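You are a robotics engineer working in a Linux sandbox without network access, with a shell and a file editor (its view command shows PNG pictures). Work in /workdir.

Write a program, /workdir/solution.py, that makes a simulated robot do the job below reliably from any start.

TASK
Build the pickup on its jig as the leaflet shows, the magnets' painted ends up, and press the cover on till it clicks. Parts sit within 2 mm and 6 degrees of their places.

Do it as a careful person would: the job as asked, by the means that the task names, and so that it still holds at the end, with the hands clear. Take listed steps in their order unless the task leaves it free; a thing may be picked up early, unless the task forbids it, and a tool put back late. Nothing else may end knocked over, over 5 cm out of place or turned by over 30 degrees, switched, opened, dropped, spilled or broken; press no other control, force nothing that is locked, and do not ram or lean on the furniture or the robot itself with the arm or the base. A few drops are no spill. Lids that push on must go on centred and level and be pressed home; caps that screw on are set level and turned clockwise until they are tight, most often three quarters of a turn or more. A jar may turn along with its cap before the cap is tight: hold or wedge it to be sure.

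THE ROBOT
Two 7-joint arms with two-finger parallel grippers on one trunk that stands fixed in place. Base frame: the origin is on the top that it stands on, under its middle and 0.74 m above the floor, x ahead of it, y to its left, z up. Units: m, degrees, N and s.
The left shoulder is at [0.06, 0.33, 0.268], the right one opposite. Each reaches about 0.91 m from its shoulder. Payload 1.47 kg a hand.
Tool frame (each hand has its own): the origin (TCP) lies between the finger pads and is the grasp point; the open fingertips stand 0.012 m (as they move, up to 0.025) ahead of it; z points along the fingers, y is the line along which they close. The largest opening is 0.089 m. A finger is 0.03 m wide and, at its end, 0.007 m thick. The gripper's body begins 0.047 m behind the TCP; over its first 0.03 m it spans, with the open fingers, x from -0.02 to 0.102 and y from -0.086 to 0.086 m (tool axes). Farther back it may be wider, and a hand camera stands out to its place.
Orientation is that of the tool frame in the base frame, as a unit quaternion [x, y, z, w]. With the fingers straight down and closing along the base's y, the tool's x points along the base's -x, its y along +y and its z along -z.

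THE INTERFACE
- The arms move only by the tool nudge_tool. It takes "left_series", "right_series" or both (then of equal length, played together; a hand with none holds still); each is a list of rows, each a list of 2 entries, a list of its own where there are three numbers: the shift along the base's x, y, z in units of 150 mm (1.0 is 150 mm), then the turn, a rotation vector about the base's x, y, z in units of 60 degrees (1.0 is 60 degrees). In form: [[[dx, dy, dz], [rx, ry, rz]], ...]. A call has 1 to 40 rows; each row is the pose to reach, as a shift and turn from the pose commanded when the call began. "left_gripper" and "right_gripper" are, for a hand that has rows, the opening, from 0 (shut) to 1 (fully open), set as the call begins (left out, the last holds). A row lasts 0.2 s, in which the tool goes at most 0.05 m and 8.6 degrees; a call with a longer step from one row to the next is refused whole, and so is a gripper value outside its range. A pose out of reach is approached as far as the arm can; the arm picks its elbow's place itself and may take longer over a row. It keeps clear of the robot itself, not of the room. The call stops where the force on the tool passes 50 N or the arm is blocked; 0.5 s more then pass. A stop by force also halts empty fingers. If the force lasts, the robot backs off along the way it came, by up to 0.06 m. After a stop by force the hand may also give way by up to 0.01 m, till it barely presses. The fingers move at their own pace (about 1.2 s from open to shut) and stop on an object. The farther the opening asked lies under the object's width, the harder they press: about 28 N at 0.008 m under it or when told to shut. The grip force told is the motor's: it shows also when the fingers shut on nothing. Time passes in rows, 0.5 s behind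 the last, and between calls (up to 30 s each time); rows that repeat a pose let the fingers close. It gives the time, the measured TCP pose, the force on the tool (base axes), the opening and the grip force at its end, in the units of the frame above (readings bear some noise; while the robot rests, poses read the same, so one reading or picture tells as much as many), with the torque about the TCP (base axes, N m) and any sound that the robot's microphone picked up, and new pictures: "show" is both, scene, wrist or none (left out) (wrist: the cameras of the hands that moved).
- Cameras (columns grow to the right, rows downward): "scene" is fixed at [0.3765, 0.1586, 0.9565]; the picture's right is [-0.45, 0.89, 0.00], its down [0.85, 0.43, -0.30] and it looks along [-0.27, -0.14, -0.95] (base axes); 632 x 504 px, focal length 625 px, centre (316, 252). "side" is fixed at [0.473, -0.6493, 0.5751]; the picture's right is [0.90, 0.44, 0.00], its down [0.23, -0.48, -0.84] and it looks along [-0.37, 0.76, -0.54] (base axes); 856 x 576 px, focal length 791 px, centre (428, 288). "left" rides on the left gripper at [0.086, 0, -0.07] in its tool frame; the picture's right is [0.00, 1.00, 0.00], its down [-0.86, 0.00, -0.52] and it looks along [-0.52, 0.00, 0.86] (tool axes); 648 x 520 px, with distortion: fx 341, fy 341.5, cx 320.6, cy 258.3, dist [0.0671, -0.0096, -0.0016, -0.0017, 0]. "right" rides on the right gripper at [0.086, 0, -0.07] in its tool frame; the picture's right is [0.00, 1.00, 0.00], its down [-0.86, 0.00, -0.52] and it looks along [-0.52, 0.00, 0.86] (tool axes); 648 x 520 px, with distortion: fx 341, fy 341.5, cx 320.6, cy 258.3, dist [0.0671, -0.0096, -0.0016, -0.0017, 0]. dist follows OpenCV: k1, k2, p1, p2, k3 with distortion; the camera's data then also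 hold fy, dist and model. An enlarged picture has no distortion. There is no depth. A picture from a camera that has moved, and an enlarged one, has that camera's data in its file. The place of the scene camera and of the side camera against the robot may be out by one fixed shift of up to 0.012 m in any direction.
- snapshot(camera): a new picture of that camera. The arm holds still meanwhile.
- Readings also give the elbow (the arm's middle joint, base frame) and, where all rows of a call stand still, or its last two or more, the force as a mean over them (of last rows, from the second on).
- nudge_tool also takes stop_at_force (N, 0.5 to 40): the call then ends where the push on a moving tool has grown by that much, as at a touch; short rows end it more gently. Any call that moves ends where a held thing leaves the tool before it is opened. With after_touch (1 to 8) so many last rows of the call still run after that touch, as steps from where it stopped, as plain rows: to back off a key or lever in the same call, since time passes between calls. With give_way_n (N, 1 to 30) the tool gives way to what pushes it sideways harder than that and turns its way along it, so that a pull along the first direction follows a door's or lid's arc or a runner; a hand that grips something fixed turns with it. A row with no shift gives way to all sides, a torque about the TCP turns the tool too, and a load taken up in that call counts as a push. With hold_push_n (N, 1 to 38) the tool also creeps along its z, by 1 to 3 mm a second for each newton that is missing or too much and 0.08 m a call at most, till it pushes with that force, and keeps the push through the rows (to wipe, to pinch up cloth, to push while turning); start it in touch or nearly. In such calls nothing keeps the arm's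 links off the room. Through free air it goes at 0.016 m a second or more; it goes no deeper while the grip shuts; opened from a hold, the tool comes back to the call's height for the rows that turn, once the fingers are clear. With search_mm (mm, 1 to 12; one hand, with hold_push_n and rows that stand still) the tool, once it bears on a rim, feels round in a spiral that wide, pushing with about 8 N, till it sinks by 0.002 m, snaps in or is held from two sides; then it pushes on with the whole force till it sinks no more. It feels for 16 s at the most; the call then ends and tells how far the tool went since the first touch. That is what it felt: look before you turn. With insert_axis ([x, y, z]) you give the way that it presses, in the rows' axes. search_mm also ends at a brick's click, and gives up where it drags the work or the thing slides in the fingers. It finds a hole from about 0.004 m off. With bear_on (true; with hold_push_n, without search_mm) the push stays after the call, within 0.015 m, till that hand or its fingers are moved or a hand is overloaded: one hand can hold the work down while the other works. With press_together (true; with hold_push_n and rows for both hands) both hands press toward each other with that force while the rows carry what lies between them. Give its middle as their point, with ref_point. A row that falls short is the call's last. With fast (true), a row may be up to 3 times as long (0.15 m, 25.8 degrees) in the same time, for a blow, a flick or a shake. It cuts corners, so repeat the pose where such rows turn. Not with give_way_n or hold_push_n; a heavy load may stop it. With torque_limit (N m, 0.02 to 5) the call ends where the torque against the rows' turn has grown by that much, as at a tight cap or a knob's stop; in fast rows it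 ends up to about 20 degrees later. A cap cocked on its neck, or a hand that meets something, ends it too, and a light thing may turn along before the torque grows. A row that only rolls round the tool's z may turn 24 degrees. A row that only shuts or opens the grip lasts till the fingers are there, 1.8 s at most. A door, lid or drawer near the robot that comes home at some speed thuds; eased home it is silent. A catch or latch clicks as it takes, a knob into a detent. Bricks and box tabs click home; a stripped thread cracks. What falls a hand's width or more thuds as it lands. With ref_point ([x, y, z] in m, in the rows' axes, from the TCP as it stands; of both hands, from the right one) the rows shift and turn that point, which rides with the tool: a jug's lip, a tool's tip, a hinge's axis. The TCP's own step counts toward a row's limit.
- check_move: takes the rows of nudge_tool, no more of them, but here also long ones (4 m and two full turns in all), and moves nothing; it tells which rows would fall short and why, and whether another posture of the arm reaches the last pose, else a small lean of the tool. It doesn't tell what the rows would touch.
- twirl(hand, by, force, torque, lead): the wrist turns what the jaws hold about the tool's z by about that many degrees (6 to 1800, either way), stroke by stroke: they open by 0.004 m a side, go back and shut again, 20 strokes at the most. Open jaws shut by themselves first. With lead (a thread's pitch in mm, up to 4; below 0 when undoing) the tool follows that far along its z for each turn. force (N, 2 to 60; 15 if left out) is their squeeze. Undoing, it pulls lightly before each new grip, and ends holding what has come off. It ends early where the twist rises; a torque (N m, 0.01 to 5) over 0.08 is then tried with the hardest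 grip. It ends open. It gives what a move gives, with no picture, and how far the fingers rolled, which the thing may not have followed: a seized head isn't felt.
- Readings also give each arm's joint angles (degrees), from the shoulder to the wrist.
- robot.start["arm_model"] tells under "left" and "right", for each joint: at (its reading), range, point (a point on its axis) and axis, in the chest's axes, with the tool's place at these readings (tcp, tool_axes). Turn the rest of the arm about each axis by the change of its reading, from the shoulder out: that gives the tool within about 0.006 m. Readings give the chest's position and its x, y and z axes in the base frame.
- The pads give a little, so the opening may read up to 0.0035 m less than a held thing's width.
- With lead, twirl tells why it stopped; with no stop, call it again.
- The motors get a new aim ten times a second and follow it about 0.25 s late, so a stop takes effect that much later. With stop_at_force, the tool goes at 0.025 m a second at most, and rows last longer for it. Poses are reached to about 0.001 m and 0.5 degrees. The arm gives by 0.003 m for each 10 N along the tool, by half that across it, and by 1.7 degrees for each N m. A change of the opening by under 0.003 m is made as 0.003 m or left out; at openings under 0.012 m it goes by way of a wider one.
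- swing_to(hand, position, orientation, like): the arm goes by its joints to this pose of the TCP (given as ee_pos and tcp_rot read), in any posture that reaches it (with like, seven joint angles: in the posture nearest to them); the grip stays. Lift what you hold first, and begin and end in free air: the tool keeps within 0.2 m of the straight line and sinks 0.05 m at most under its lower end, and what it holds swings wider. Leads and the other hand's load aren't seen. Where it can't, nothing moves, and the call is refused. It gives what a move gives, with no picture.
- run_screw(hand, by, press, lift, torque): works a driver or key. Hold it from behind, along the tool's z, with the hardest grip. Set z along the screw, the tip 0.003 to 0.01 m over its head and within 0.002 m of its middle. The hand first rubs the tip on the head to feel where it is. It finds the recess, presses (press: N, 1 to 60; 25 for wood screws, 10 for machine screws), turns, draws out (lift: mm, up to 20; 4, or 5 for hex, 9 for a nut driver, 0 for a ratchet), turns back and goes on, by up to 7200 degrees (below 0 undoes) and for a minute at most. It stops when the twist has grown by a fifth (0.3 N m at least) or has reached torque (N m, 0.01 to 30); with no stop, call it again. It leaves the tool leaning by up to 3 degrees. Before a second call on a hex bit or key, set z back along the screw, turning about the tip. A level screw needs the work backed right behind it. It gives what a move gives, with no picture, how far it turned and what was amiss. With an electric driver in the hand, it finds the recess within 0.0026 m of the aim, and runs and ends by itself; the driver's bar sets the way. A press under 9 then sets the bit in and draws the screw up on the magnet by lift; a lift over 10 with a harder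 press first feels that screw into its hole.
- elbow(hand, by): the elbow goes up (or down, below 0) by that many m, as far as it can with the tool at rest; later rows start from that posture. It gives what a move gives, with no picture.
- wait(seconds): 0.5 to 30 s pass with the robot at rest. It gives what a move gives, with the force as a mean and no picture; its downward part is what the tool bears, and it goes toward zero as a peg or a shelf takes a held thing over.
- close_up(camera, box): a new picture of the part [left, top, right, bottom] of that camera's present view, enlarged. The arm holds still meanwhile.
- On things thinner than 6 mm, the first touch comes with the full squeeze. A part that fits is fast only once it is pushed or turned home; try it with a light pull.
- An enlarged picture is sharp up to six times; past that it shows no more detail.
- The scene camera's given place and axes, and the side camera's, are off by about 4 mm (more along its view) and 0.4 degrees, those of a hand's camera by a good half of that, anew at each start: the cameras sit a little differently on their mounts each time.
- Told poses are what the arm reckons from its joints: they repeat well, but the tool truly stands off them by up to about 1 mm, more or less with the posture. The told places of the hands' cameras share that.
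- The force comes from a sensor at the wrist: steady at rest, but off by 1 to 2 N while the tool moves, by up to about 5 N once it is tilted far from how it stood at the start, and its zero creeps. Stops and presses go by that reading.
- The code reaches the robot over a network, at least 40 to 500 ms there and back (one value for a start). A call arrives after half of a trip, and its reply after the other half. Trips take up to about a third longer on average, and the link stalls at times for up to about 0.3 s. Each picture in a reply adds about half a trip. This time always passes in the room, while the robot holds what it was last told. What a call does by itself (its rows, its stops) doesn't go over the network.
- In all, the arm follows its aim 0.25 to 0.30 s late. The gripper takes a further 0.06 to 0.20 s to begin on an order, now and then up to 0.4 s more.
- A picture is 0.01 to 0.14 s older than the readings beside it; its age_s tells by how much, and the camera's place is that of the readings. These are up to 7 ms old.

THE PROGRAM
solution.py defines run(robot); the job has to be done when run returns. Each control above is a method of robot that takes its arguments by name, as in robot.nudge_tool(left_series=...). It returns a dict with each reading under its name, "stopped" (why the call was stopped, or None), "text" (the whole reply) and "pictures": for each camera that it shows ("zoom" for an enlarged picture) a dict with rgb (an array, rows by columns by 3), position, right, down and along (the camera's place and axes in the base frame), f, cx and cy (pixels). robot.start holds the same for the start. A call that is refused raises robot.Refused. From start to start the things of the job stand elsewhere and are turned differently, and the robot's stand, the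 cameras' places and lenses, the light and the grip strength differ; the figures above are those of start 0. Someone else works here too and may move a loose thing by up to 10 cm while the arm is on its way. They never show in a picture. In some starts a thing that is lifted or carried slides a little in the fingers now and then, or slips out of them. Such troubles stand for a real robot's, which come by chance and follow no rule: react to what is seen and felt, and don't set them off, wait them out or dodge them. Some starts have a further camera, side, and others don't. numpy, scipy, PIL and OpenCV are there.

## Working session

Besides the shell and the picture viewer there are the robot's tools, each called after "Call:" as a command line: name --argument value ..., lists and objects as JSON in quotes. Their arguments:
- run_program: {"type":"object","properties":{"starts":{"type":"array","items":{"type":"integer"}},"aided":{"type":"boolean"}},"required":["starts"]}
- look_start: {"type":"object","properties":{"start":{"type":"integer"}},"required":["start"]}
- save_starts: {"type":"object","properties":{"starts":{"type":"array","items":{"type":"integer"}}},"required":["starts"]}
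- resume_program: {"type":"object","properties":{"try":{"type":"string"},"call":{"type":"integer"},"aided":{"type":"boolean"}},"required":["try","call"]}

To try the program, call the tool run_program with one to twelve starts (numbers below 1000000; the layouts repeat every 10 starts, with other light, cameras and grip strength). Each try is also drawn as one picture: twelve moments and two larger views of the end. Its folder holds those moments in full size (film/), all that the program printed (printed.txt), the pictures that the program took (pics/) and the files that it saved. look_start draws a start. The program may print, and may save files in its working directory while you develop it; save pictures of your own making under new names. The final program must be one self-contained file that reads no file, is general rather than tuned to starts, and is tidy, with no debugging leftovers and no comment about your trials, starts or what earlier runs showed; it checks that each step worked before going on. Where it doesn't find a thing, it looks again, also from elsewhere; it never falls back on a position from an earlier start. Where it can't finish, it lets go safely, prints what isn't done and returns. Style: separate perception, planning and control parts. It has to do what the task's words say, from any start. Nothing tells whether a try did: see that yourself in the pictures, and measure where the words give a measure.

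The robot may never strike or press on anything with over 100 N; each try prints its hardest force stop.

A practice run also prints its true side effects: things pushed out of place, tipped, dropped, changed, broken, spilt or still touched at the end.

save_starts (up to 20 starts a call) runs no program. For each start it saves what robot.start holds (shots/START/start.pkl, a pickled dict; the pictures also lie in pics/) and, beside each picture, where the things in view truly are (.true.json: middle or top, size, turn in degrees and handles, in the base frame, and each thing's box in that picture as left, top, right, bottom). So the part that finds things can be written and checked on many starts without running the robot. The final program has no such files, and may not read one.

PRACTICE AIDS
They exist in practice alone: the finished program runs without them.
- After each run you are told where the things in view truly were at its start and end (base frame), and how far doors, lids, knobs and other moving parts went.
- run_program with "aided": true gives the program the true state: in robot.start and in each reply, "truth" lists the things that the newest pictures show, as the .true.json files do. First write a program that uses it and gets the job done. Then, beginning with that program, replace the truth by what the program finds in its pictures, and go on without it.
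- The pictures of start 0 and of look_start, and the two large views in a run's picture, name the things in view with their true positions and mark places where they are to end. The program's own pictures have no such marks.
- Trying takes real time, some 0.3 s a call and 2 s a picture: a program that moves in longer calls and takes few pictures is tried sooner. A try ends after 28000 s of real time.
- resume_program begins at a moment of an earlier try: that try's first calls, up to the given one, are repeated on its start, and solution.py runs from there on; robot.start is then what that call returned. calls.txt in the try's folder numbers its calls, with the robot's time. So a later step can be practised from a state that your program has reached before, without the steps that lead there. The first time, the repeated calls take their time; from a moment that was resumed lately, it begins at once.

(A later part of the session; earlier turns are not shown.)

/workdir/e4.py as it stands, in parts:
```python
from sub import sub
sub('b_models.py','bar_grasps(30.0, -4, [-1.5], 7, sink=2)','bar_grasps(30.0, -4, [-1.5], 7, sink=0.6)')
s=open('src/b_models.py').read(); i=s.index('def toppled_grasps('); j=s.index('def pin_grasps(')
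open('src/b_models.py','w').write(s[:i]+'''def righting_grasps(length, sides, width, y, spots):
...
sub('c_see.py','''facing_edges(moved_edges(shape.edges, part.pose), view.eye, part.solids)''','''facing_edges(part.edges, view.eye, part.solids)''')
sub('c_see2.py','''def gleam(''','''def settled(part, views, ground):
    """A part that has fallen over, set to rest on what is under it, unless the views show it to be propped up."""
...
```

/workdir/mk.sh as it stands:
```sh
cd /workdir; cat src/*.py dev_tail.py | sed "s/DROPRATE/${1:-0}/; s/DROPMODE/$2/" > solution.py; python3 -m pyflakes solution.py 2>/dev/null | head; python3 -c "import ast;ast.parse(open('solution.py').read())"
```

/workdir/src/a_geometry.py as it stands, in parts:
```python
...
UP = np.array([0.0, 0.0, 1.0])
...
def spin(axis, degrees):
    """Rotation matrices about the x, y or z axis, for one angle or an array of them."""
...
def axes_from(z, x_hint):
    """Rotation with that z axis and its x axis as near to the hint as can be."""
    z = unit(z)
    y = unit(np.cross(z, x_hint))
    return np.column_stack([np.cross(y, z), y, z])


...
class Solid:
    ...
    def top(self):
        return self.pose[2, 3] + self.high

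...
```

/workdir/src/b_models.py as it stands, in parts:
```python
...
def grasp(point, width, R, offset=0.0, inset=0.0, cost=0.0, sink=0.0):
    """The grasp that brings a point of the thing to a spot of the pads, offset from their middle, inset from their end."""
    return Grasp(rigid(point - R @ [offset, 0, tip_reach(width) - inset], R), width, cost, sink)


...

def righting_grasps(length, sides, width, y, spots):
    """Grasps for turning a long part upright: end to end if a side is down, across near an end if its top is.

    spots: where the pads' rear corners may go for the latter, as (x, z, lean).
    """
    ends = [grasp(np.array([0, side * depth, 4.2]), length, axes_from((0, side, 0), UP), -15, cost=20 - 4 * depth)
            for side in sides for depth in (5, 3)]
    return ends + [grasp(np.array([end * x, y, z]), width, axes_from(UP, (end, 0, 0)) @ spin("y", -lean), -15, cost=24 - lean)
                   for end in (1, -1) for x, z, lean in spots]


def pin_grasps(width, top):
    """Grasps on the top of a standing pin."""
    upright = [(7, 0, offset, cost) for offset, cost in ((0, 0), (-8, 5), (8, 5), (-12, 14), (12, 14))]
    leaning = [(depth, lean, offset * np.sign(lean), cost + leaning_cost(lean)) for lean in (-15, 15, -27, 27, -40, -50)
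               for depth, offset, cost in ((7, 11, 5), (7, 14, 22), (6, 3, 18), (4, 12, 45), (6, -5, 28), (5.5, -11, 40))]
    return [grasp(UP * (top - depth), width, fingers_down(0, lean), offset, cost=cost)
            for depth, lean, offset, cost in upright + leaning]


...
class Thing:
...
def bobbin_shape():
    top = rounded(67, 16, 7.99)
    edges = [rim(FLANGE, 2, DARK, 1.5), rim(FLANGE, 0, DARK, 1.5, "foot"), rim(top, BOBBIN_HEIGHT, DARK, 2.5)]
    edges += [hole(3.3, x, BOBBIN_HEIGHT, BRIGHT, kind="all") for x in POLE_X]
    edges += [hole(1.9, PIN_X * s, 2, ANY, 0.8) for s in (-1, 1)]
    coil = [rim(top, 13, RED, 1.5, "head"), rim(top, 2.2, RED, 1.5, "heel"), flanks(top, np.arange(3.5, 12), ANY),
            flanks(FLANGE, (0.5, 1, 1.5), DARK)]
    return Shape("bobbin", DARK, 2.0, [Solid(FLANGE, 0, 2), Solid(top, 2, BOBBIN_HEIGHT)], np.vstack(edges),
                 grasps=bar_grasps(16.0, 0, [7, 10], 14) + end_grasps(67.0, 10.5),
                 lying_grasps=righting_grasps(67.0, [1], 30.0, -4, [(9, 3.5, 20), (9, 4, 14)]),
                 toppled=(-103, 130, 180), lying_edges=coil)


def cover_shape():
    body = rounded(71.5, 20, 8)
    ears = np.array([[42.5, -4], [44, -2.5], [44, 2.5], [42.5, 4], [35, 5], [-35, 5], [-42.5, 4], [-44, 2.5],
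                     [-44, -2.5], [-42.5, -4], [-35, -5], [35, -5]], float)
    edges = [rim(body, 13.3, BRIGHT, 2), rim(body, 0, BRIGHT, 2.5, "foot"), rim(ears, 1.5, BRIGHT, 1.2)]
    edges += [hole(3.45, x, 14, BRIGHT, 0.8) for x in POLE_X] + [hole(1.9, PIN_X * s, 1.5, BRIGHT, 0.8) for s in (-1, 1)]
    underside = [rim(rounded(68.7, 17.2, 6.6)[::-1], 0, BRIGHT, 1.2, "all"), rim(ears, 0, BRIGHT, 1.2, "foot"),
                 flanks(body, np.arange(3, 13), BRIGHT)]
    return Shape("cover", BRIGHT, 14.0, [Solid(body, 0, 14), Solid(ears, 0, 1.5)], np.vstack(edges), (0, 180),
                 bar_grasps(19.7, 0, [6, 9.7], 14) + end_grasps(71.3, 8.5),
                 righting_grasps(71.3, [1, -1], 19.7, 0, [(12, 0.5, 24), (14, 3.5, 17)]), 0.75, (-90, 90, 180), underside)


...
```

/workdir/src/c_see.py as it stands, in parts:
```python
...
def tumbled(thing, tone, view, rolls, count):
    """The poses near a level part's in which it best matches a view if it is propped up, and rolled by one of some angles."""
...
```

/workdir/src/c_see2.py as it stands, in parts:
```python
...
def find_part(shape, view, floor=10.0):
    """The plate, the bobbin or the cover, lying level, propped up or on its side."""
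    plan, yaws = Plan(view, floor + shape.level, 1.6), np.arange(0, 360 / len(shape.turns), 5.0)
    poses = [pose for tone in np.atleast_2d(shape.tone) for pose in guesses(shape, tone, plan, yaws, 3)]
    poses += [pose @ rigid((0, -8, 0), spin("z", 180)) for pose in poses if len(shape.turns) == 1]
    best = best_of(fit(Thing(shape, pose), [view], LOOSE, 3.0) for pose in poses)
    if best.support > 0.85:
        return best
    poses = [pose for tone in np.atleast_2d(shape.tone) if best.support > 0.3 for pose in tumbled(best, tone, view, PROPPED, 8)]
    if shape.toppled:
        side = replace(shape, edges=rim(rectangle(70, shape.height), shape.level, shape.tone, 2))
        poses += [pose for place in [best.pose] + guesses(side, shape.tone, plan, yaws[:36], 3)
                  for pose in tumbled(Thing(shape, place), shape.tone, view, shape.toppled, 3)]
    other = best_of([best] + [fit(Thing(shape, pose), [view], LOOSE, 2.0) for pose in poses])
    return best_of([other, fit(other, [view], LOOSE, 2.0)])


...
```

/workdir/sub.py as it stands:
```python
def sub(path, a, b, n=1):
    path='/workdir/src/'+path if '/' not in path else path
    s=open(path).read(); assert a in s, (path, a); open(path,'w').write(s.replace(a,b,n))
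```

```bash
cd /workdir; cat src/g_job.py
```

```text
# ======================================================================================
# The job
# ======================================================================================

@dataclass
class Hold:
    """A part in a hand."""
    pick: Option
    grip: np.ndarray  # the part's pose in the tool frame
    failures: int = 0


class Job:
    STATIONS = [(180, y, 480) for y in (-260, 0, 260, -500, 500)] + [(-100, y, 480) for y in (-150, 150)]
    STATIONS += [(x, y, 330) for x in (100, 280) for y in (-330, -110, 110, 330)]
    ATTEMPTS = 14

    def __init__(self, robot):
        self.hands, self.planner, self.bench = Hands(robot), Planner(robot.start), Bench()
        self.eyes = Eyes(self.hands)
        self.behind = UNSEEN_ROWS
        self.hold = None
        self.astray = False  # whether a part has got away since the table was looked over
        self.rack_slid = False
        self.setting = None  # where a hand went to set the present part in, as long as it may be there

    def run(self):
        try:
            for hand in HANDS:
                tool = self.hands.tool(hand)
                self.hands.move(hand, raised(tool, max(380 - tool[2, 3], 0)))
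            for step in STEPS:
                self.build(step)
        except (Trouble, Impasse) as trouble:
            print(f"Stopped: {trouble}. Not done: {', '.join(step.name for step in STEPS if step not in self.bench.built)}.")
        for tidy in [self.set_aside] + [lambda hand=hand: self.park(hand) for hand in HANDS]:
            try:
                tidy()
            except Trouble as trouble:
                print(f"While clearing away: {trouble}")

    def build(self, step):
        """Takes a step's part, sets it in and sees it home, going on from wherever a trouble leaves things."""
        clicks = self.hands.clicks
        for _ in range(self.ATTEMPTS):
            try:
                if self.hold and self.hold.failures >= 2:
                    self.set_aside()
                if not self.hold and not self.setting:
                    self.pick(step)
                if self.hold:
                    self.place(step)
                self.see_home(step, clicks)
            except Trouble as trouble:
                print(f"{step.name}: {trouble}")
                if self.hold and self.still_holds():
                    self.hold.failures += 1
                elif self.hold:
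                    self.hold, self.astray = None, True
            else:
                self.bench.built.append(step)
                self.planner.shunned, self.setting = [], None
                return
        raise Impasse(f"gave up on the {step.name}")

    # ---------------------------------------------------------------------- getting about

    def room(self, *without):
        return self.bench.solids(*without) + self.behind + OUT_OF_BOUNDS

    def ranked(self, options, *without):
        return self.planner.ranked(options, self.hands.postures(), self.room(*without))

    def rise(self, hand):
        hover = self.planner.hovering(self.hands.aims[hand], self.hands.opening(hand))
        if hover[2, 3] > self.hands.aims[hand][2, 3] + 3:
            self.hands.move(hand, hover)

    def swing_round(self, hand, goal):
        """Takes an arm to a posture, by another way if the robot refuses one."""
        hands = self.hands
        self.rise(hand)
        for berth in (1.0, 1.0, 1.6, 0.5, 2.4, 1.0, 1.6, 0.5):
            task = hand, hands.posture(hand), goal, hands.opening(hand), self.room(), hands.posture(other_hand(hand))
            route = self.planner.route(*task, berth) or self.planner.route(*task, berth / 2)
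            if route and all(self.swing(hand, posture) for posture in route):
                return
            if not route or self.planner.refusals_near(hand, goal[None])[0] > 1:
                break
        self.planner.refused[hand].append(goal)
        raise Refusal(f"no clear way for the {hand} arm")

    def swing(self, hand, posture):
        """One leg of a route; tells whether the arm came to the posture."""
        try:
            self.hands.swing(hand, self.planner.arms[hand].tool(posture), posture)
        except Refusal:
            self.planner.refused[hand].append((self.hands.posture(hand) + posture) / 2)
            return False
        arrived = np.abs(self.hands.posture(hand) - posture).max() < 20
        self.planner.refused[hand] += [] if arrived else [posture]
        return arrived

    def park(self, hand):
        if np.abs(self.hands.posture(hand) - PARKED).max() > 20:
            self.swing_round(hand, PARKED)

    def is_at(self, option):
        """Whether a short straight move takes the hand to an option's pose."""
        posture, way = self.hands.posture(option.hand), gap(self.hands.tool(option.hand), option.hover)
        return np.abs(posture - option.posture).max() < 25 and np.linalg.norm(way[:2]) < 25 and np.linalg.norm(way[3:]) < 20

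    def go_above(self, option):
        self.park(other_hand(option.hand))
        if not self.is_at(option):
            self.swing_round(option.hand, option.posture)
        if not (self.hold and self.hold.pick.hand == option.hand):
            self.eyes.true_up(option.hand)

    def go_above_best(self, options):
        """Takes a hand over the best of some options to which there is a way; gives that option, or None."""
        for option in itertools.islice(self.ranked(options), 4):
            with contextlib.suppress(Refusal):
                self.go_above(option)
                return option
        return None

    def hover(self, option, opening=None):
        self.go_above(option)
        self.rise(option.hand)
        self.hands.move(option.hand, option.hover, opening)

    # ---------------------------------------------------------------------- looking

    def look_down_at(self, x, y, length, width, distance=480):
        centre = np.array([x, y, 0.0])
        option = self.go_above_best(viewpoints(centre, distance, (0, 180), self.eyes.mounts))
        return option and self.eyes.view(option.hand, centre + np.c_[rectangle(length, width), np.zeros(4)])

    def survey(self, *shapes):
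        """Looks over the table; farther afield, and then from nearer by, as long as one of some shapes is missing."""
        bench, views = self.bench, []
        for count, (x, y, distance) in enumerate(self.STATIONS):
            views += filter(None, [self.look_down_at(x, y, 0.77 * distance, 0.96 * distance, distance)])
            if count < 2:
                continue
            for view in views:
                bench.search(FIXTURES, view)
            if bench.all(JIG) and self.behind is UNSEEN_ROWS:
                self.look_behind_jig()
            for view in views:
                bench.search(PARTS, view)
            while views:
                bench.review(views.pop())
            if bench.knows(*shapes):
                self.astray = False
                return
        raise Impasse(f"the {next(shape.name for shape in shapes if not bench.knows(shape))} is nowhere to be seen")

    def look_behind_jig(self):
        jig = self.bench.one(JIG).pose
        view = self.look_down_at(*carried(jig, (0, 220, 0))[:2], 260, 600)
        leaflet = view and find_leaflet(view, jig)
        if leaflet and leaflet.support > 0.45:
            self.bench.swap([], [leaflet])
        self.behind = back_row(self.bench.one(JIG), self.bench.one(LEAFLET))

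    # ---------------------------------------------------------------------- picking

    def placings(self, step, hand, grasp, grip):
        seat, way_out = raised(self.bench.seated(step).pose, step.caught), UP * (self.bench.clear_lift(step) - step.caught)
        return [Option(hand, seat @ flat(0, 0, 0, turn) @ inverse(grip), 0.0, grasp.jaws, way_out) for turn in step.shape.turns]

    def takings(self, thing):
        return self.ranked([Option(hand, tool, g.cost, g.jaws, thing.way_out, thing, g)
                            for tool, g in thing.grasps() for hand in HANDS], thing)

    def plan_pick(self, step, things):
        """The cheapest way of taking one of some things and setting it in; failing that, of taking one at all."""
        best, by_joints, worth_while = None, {}, np.inf
        for option in itertools.islice(heapq.merge(*map(self.takings, things), key=lambda option: option.cost), 150):
            if option.cost > worth_while:
                break
            key, grip = (option.hand, option.grasp), inverse(option.grasp.tool)
            placings = self.placings(step, *key, grip)
            if key not in by_joints:
                by_joints[key] = next(self.ranked(placings, option.thing), None)
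            cost = by_joints[key].cost + SWING_COST if by_joints[key] else DETOUR_COST
            if by_joints[key] and option.cost + by_joints[key].cost < worth_while:
                load, room = load_spheres(step.shape, grip, option.grasp.width), self.room(option.thing)
                low = self.planner.carrying(option.close, option.posture, placings, load, room, min(cost, worth_while - option.cost + 15))
                cost, worth_while = low.cost if low else cost, worth_while - 2
            if not best or option.cost + cost < best.cost:
                best = replace(option, cost=option.cost + cost)
                worth_while = min(worth_while, best.cost - 15)
        return best

    def follow_up(self, option, thing):
        """The same option for its thing as newly seen, if that still serves."""
        if thing.lies != option.thing.lies:
            return None
        tool = min((tool for tool, g in thing.grasps() if g is option.grasp),
                   key=lambda tool: np.linalg.norm(gap(tool, option.tool)[3:]))
        again = replace(option, tool=tool, thing=thing, way_out=thing.way_out)
        return self.planner.confirmed(again, self.room(thing)) if self.is_at(again) else None

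    def look_closer(self, things):
        for thing in things:
            if option := self.go_above_best(viewpoints(thing.middle, 230, range(0, 360, 30), self.eyes.mounts)):
                self.bench.review(self.eyes.view_round(option.hand, thing.middle, 100))

    def close_in(self, option):
        """Brings a hand close over a thing, looking ever more closely; gives the option anew, or None if it is off."""
        bench, eyes = self.bench, self.eyes
        self.hover(option, option.jaws[1])
        wide = eyes.view_round(option.hand, option.thing.middle, 100)
        bench.review(wide)
        thing = bench.nearest(option.thing.shape, option.thing.middle, 20)
        option = thing and self.follow_up(option, thing)
        if not option:
            return None
        self.hands.move(option.hand, option.hover)
        self.hands.move(option.hand, option.close)
        measured = bench.measure(thing, [eyes.view_round(option.hand, thing.middle, 52), wide])
        bench.swap([thing], [measured] if measured else [])
        return measured and self.follow_up(option, measured)

    def make_room(self, step):
        """Slides the rack, once, a little away from a part that is hard to take beside it; tells whether it did."""
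        rack, shift = self.bench.room_for(step, TRUNK + ARM_FEET)
        option = rack and not self.rack_slid and next(self.takings(rack), None)
        option = option and self.close_in(option)
        if not option:
            return False
        self.seize(option)
        self.rack_slid = self.astray = True
        try:
            self.hands.feel_towards(option.hand, shifted(self.hands.aims[option.hand], shift), 6)
        finally:
            self.bench.swap([], [replace(option.thing, pose=self.hands.tool(option.hand) @ self.hold.grip)])
            self.let_go()
        return True

    def approach(self, step):
        """Chooses how to take a step's part and brings the hand close over it."""
        bench, shape = self.bench, step.shape
        for _ in range(5):
            if self.astray or not bench.knows(JIG, shape):
                self.survey(JIG, shape)
            option = self.plan_pick(step, bench.candidates(step))
            if not option or option.cost > AWKWARD_COST:
                self.look_closer(bench.candidates(step))
                option = self.plan_pick(step, bench.candidates(step)) or self.plan_pick(step, bench.all(shape))
            if (not option or option.cost > AWKWARD_COST) and self.make_room(step):
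                continue
            if not option:
                self.astray = True
                raise Trouble("there is no way of taking it")
            self.planner.shunned.append(option)
            if option := self.close_in(option):
                return option
            self.planner.shunned.pop()
        raise Trouble("it could not be made out well enough to take it")

    def pick(self, step):
        option = self.approach(step)
        self.seize(option)
        self.hands.move(option.hand, option.close, step=8.0)

    def seize(self, option):
        """Brings the open fingers down round a thing and closes them."""
        hands, hand = self.hands, option.hand
        aim = hands.line_up(hand, option.tool, [0.85 * option.way_out])
        hands.feel_towards(hand, raised(aim, -option.grasp.sink), 4)
        if gap(option.tool, hands.tool(hand))[:3] @ unit(option.way_out) > 2:
            raise Trouble("the fingers met something on their way down")
        self.hold = Hold(option, inverse(option.grasp.tool))
        hands.set_opening(hand, 0)
        if not self.still_holds():
            width = hands.opening(hand)
            self.let_go()
            raise Trouble(f"the fingers closed to {width:.1f} mm")
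        self.hold.grip[[0, 2], 3] += carried(inverse(hands.tool(hand)), option.tool[:3, 3])[[0, 2]]
        self.bench.swap([option.thing], [])

    def still_holds(self):
        width = self.hold.pick.grasp.width
        return abs(self.hands.opening(self.hold.pick.hand) - width) < max(1.2, 0.03 * width)

    def let_go(self):
        """Opens the fingers and draws them out upwards."""
        pick, self.hold = self.hold.pick, None
        self.hands.set_opening(pick.hand, pick.jaws[1])
        tool = self.hands.aims[pick.hand]
        self.hands.move(pick.hand, shifted(tool, self.planner.slanted(tool, UP * 24, pick.jaws[1])), step=10.0)

    def carry(self, options):
        """Takes the held part over the best of some places, straight and low if the arm can; gives that option."""
        hands, pick = self.hands, self.hold.pick
        load = load_spheres(pick.thing.shape, self.hold.grip, pick.grasp.width)
        for _ in range(5):
            low = self.planner.carrying(hands.aims[pick.hand], hands.posture(pick.hand), options, load, self.room())
            if not low:
                break
            if hands.can_follow(pick.hand, low.way + [raised(low.tool, -4)]):
                hands.glide(pick.hand, low.way)
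                return replace(low, hover=self.planner.hovering(low.close, low.jaws[1]), posture=hands.posture(pick.hand))
            options = [option for option in options if option.tool is not low.tool]
        if option := self.go_above_best(options):
            self.hover(option)
        return option

    def set_aside(self):
        """Sets a held part down, if it can where it is easier to take."""
        if not self.hold:
            return
        pick, grip = self.hold.pick, self.hold.grip
        option = self.carry(list(self.planner.resting_places(pick, grip, self.room())))
        if not option:
            self.hover(option := pick)
        self.hands.feel_towards(pick.hand, raised(self.hands.line_up(pick.hand, option.tool, [option.way_out]), -5), 4)
        self.bench.swap([], [option.thing])
        self.setting = None
        self.let_go()

    # ---------------------------------------------------------------------- placing

    def view_assembly(self, hand, step, surely=True):
        """Looks at the assembly; gives the view and the jig's pose in it."""
        bench = self.bench
        part = Thing(step.shape, self.hands.tool(hand) @ self.hold.grip) if self.hold else bench.seated(step)
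        base = bench.seated(STEPS[1]) if step.shape in MAGNETS and surely else bench.one(JIG)
        view = self.eyes.view(hand, np.vstack([base.corners, part.corners]))
        pose = bench.sight_assembly(view, self.hold and part, surely)
        if pose is None:
            raise Trouble("the jig is not where it was")
        return view, pose

    def seating(self, step, seat):
        """The tool pose that puts the held part on a seat with the least turn."""
        tool = self.hands.tool(self.hold.pick.hand)
        return min((seat @ flat(0, 0, 0, turn) @ inverse(self.hold.grip) for turn in step.shape.turns),
                   key=lambda pose: np.linalg.norm(gap(tool, pose)[3:]))

    def sight_held(self, step):
        """Measures the assembly and the held part in one picture; gives the tool pose that seats the part."""
        hand = self.hold.pick.hand
        (view, jig_pose), tool = self.view_assembly(hand, step), self.hands.tool(hand)
        held = find_held(step.shape, tool, self.hold.grip, view)
        if held.support < 0.4 or not self.still_holds():
            raise Trouble("it can't be made out between the fingers")
        self.hold.grip = inverse(tool) @ held.pose
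        seat = jig_pose @ step.seat
        if step.shape in MAGNETS:
            seat = slid(seat, carried(seat, UP * step.mouth), view.eye, step.seat[2, 3] + step.mouth)
        return self.seating(step, seat)

    def aim(self, step):
        """Holds the part just over the assembly till the pictures agree on where it has to go."""
        goal = self.seating(step, self.bench.seated(step).pose)
        for _ in range(3):
            self.hands.move(self.hold.pick.hand, raised(goal, self.bench.clear_lift(step)))
            goal, before = self.sight_held(step), goal
            way = gap(before, goal)
            if np.linalg.norm(way[:3]) < 2.5 and np.linalg.norm(way[3:]) < 2:
                break
        return goal

    def place(self, step):
        hand = self.hold.pick.hand
        if not self.bench.knows(JIG):
            self.survey(JIG)
        option = self.carry(self.placings(step, hand, self.hold.pick.grasp, self.hold.grip))
        if not option:
            self.set_aside()
            raise Trouble("it had to be set down for another grasp")
        self.planner.shunned.append(option)
        self.setting = option
        self.view_assembly(hand, step, surely=False)
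        for search in (False, True, True):
            lift = self.insert(step, self.aim(step), search)
            if not self.still_holds():
                raise Trouble("it left the fingers")
            if lift < step.caught + 1:
                self.planner.shunned.pop()
                return self.let_go()
            self.hands.move(hand, raised(self.hands.aims[hand], 6))
        raise Trouble(f"it stays {lift:.1f} mm above its seat")

    def insert(self, step, goal, search):
        """Lowers the held part on to its pins or into its hole by touch; gives the lift at which it stays."""
        hands, hand = self.hands, self.hold.pick.hand
        aim = hands.line_up(hand, goal, [UP * (step.mouth + 6), UP * (step.mouth + 4)], self.hold.grip)
        hands.feel_towards(hand, raised(aim, step.aim), 8 if step.shape is COVER else 4)
        lift = gap(goal, hands.tool(hand))[2]
        if lift < step.caught + 1:
            return lift
        if search or lift < step.mouth - 2:
            hands.feel_for_hole(hand, 6, 3)
            if step.shape in MAGNETS:
                return gap(goal, hands.tool(hand))[2]
            way = gap(self.sight_held(step), hands.tool(hand))
            return way[2] if np.linalg.norm(way[:2]) < 4 and np.linalg.norm(way[3:]) < 4 else step.mouth
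        if step.shape in MAGNETS:
            # It stands on the bobbin's top, which tells how far it sticks out of the fingers.
            tool = hands.tool(hand)
            pose, eye = tool @ self.hold.grip, (tool @ self.eyes.mounts[hand])[:3, 3]
            self.hold.grip = inverse(tool) @ slid(pose, pose[:3, 3], eye, pose[2, 3] + step.mouth - lift)
        return lift

    def views_of_seat(self, step):
        """Yields views of a step's seat: from where the hand let go, from higher up, and from other sides."""
        if self.is_at(self.setting):
            yield self.view_assembly(self.setting.hand, step)
            self.hover(self.setting, 40)
            yield self.view_assembly(self.setting.hand, step, surely=False)
        for yaws in (range(0, 180, 30), range(180, 360, 30)):
            if option := self.go_above_best(viewpoints(self.bench.seated(step).middle, 200, yaws, self.eyes.mounts)):
                self.hover(option, 40)
                yield self.view_assembly(option.hand, step, surely=False)

    def seen_lift(self, step):
        """How far a part is seen to stand above its seat; infinite if it is not seen there."""
        lifts = (self.bench.lift_of(step, *sighting) for sighting in self.views_of_seat(step))
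        return next((lift for lift in lifts if lift is not None and -2.5 < lift < step.caught + 2), np.inf)

    def see_home(self, step, clicks):
        """Sees that a part that was let go sits in its place, and presses on it where that is needed."""
        if not self.bench.knows(JIG):
            self.survey(JIG)
        lift = self.seen_lift(step)
        if step.shape is COVER and np.isfinite(lift):
            lift = self.press(step, (26, 32, 38), lambda: self.hands.clicks > clicks)
        elif 2.5 < lift < np.inf:
            self.press(step, (6,))
            lift = self.seen_lift(step)
        if abs(lift) > 2.5:
            self.setting, self.astray = None, True
            raise Trouble("it is not in its place")

    def press(self, step, forces, done=lambda: False):
        """Presses a part down with the fingertips, ever harder till it is done; gives the lift at which it stays."""
        hands, seat = self.hands, raised(self.bench.seated(step).pose, 1)
        option = self.go_above_best([Option(hand, seat @ touch.tool, touch.cost, (touch.width, touch.width), UP * 22)
                                     for touch in touches(step.shape) for hand in HANDS])
        if not option:
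            raise Trouble("no hand can press on it")
        hand = option.hand
        self.planner.shunned.append(option)
        hands.move(hand, option.close, option.jaws[0])
        aim = hands.line_up(hand, option.tool, [UP * 20, UP * 18])
        for force in forces:
            hands.feel_towards(hand, raised(aim, -8 - force / 2), force)
            lift = gap(option.tool, hands.tool(hand))[2] + 1
            hands.move(hand, raised(aim, lift + 4), step=10.0)
            if done():
                break
        hands.move(hand, raised(aim, 24), step=10.0)
        return lift


def run(robot):
    Job(robot).run()
```

View /workdir/pics/a0.png

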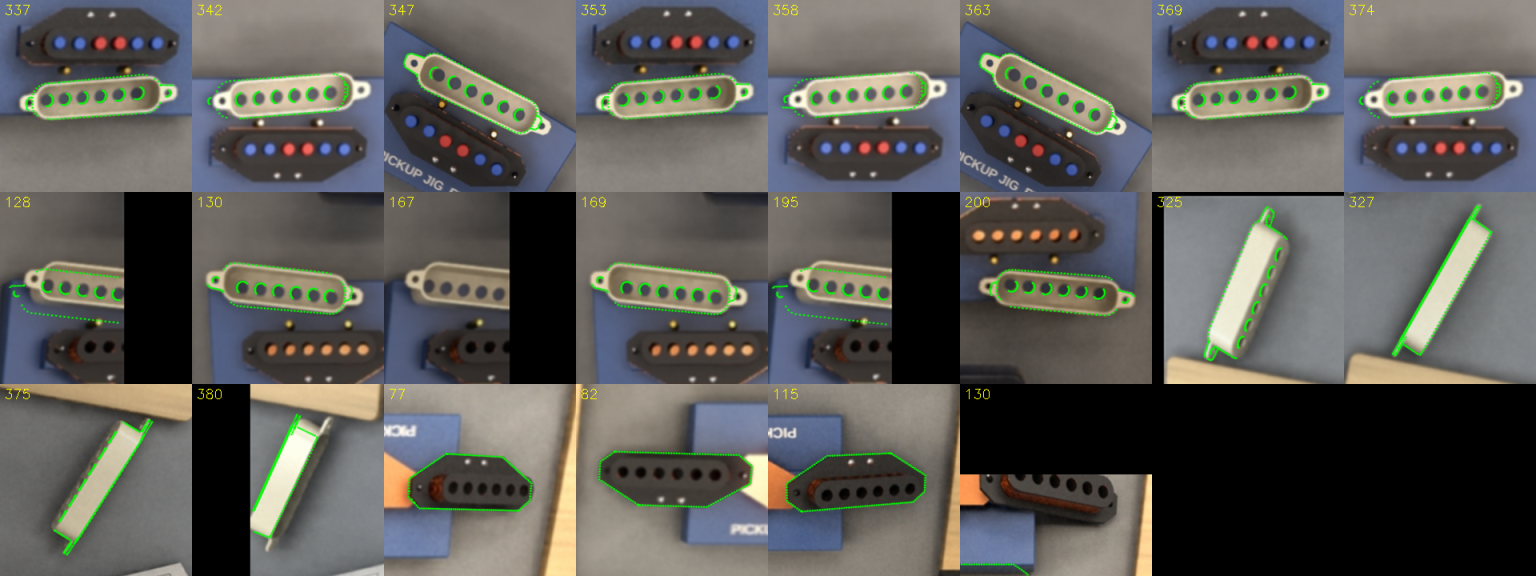

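View /workdir/pics/a3.png

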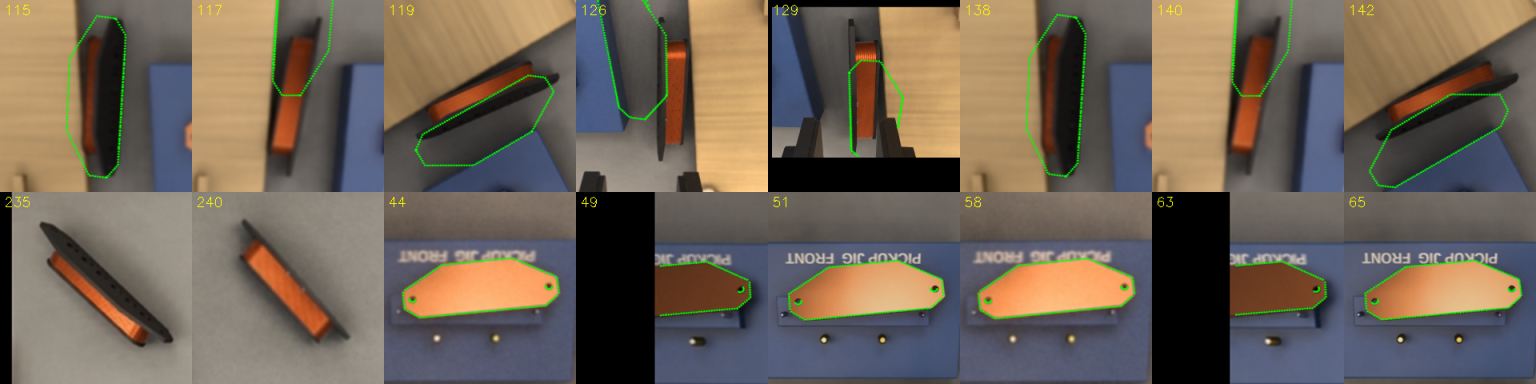

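```bash
cd /workdir; cat > e5.py <<'E'
from sub import sub
sub('b_models.py','''                 lying_grasps=righting_grasps(67.0, [1], 30.0, -4, [(9, 3.5, 20), (9, 4, 14)]),
                 toppled=(-103, 130, 180), lying_edges=coil)''','''                 lying_grasps=righting_grasps(67.0, [1]), toppled=(-103,), lying_edges=coil)''')
s=open('src/b_models.py').read(); i=s.index('def righting_grasps('); j=s.index('def pin_grasps(')
open('src/b_models.py','w').write(s[:i]+'''def righting_grasps(length, sides):
    """Grasps from end to end, for turning a long part upright that lies on its side."""
    return [grasp(np.array([0, side * depth, 4.2]), length, axes_from((0, side, 0), UP), -15, cost=20 - 4 * depth)
            for side in sides for depth in (5, 3)]


def overturning_grasps(width):
    """Grasps across a long part near an end, for turning it upright when it lies on its top."""
    return [grasp(np.array([end * x, 0, z]), width, axes_from(UP, (end, 0, 0)) @ spin("y", -lean), -15, cost=24 - lean)
            for end in (1, -1) for x, z, lean in ((12, 0.5, 24), (14, 3.5, 17))]


'''+s[j:])
sub('b_models.py','''righting_grasps(71.3, [1, -1], 19.7, 0, [(12, 0.5, 24), (14, 3.5, 17)]), 0.75''','''righting_grasps(71.3, [1, -1]) + overturning_grasps(19.7), 0.75''')
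sub('c_see2.py','''                  for pose in tumbled(Thing(shape, place), shape.tone, view, shape.toppled, 3)]''','''                  for roll in shape.toppled for pose in tumbled(Thing(shape, place), shape.tone, view, [roll], 2)]''')
E
python3 e5.py; sh mk.sh; (python3 t63.py 0 1 2 7 > o1.txt 2>&1 &  python3 t63.py 3 4 5 > o2.txt 2>&1; wait); cat o1.txt o2.txt | cut -c1-110
```

```text
027_start25 337 px 1.3 err [  1.3   2.2 -10.1] tilt 36 180 s 0.83/1.00 3.1s
027_start25 342 px 1.4 err [-0.2  6.5  8.3] tilt 11 180 s 0.79/1.00 2.3s
027_start25 347 px 2.8 err [ 0.2  1.7 -0.6] tilt 11 180 s 0.64/1.00 2.1s
027_start25 353 px 1.3 err [  0.8   2.1 -10.1] tilt 36 180 s 0.83/1.00 3.0s
027_start25 358 px 1.4 err [0.7 6.  6.8] tilt 10 180 s 0.81/1.00 2.9s
027_start25 363 px 2.8 err [ 0.   2.  -1.2] tilt 11 180 s 0.65/1.00 2.3s
027_start25 369 px 1.3 err [ 1.   2.  -9.7] tilt 36 180 s 0.82/1.00 3.3s
027_start25 374 px 1.4 err [0.3 6.6 8.2] tilt 11 180 s 0.80/1.00 2.8s
035_start0 128 px 1.4 err [ 65.2 -17.8   0.8] tilt 90 180 s 0.55/0.96 2.2s
035_start0 130 px 1.4 err [ -1.7  -3.7 -12.6] tilt 31 180 s 0.65/1.00 2.9s
035_start0 167 px 1.4 err [ 65.2 -13.7   0.8] tilt 90 180 s 0.66/0.90 2.2s
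035_start0 169 px 1.4 err [ -1.6  -3.5 -12.7] tilt 31 180 s 0.65/1.00 2.2s
035_start0 195 px 1.4 err [ 4.7 -8.7  2.1] tilt 18 180 s 0.68/0.83 2.2s
035_start0 200 px 1.3 err [ -4.4  -1.9 -11.7] tilt 31 180 s 0.69/1.00 2.3s
034_start6 325 px 1.4 err [-2.   0.1 -0. ] tilt 90 90 s 0.83/1.00 2.7s
034_start6 327 px 1.4 err [-5.9  1.2 21.8] tilt 91 90 s 0.74/1.00 2.7s
034_start6 375 px 1.9 err [ 2.   1.3 -2.2] tilt 100 90 s 0.64/1.00 1.8s
034_start6 380 px 1.9 err [ 1.6 -2.1  4.8] tilt 111 90 s 0.75/0.81 1.5s
034_start8 77 px 1.4 err [ 1.1  0.6 -1.2] tilt 23 23 s 0.92/1.00 2.2s
034_start8 82 px 1.3 err [-0.1  1.  -2.8] tilt 24 23 s 0.69/1.00 2.4s
034_start8 115 px 1.9 err [ 0.9 -0.1  1.8] tilt 23 23 s 0.93/1.00 1.9s
034_start8 130 px 2.2 err [ 53.1 -56.9 -18. ] tilt 2 23 s 0.46/1.00 2.6s
035_start2 115 px 1.3 err [-0.6 -0.3 -5.3] tilt 98 103 s 0.71/1.00 2.3s
035_start2 117 px 1.3 err [ 26.7 -69.6   8.9] tilt 97 103 s 0.50/0.89 1.7s
035_start2 119 px 2.7 err [ 0.9 -0.2  0.4] tilt 103 103 s 0.83/1.00 1.6s
035_start2 126 px 2.8 err [1.9 0.3 2.4] tilt 104 103 s 0.81/1.00 1.6s
035_start2 129 px 6.0 err [1.  0.1 1.4] tilt 104 103 s 0.83/0.97 1.5s
035_start2 138 px 1.3 err [-0.8 -2.1  2.8] tilt 98 103 s 0.73/1.00 2.2s
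035_start2 140 px 1.3 err [ 13.3 -64.9  12.1] tilt 100 103 s 0.50/0.92 1.7s
035_start2 142 px 2.7 err [-20.6 -23.4   9.4] tilt 98 103 s 0.51/1.00 1.8s
022_start5 235 px 1.4 err [-2.5 -1.4  0.4] tilt 103 103 s 0.77/1.00 3.3s
022_start5 240 px 1.4 err [-74.1 -55.5   0.6] tilt 103 103 s 0.40/1.00 2.5s
```

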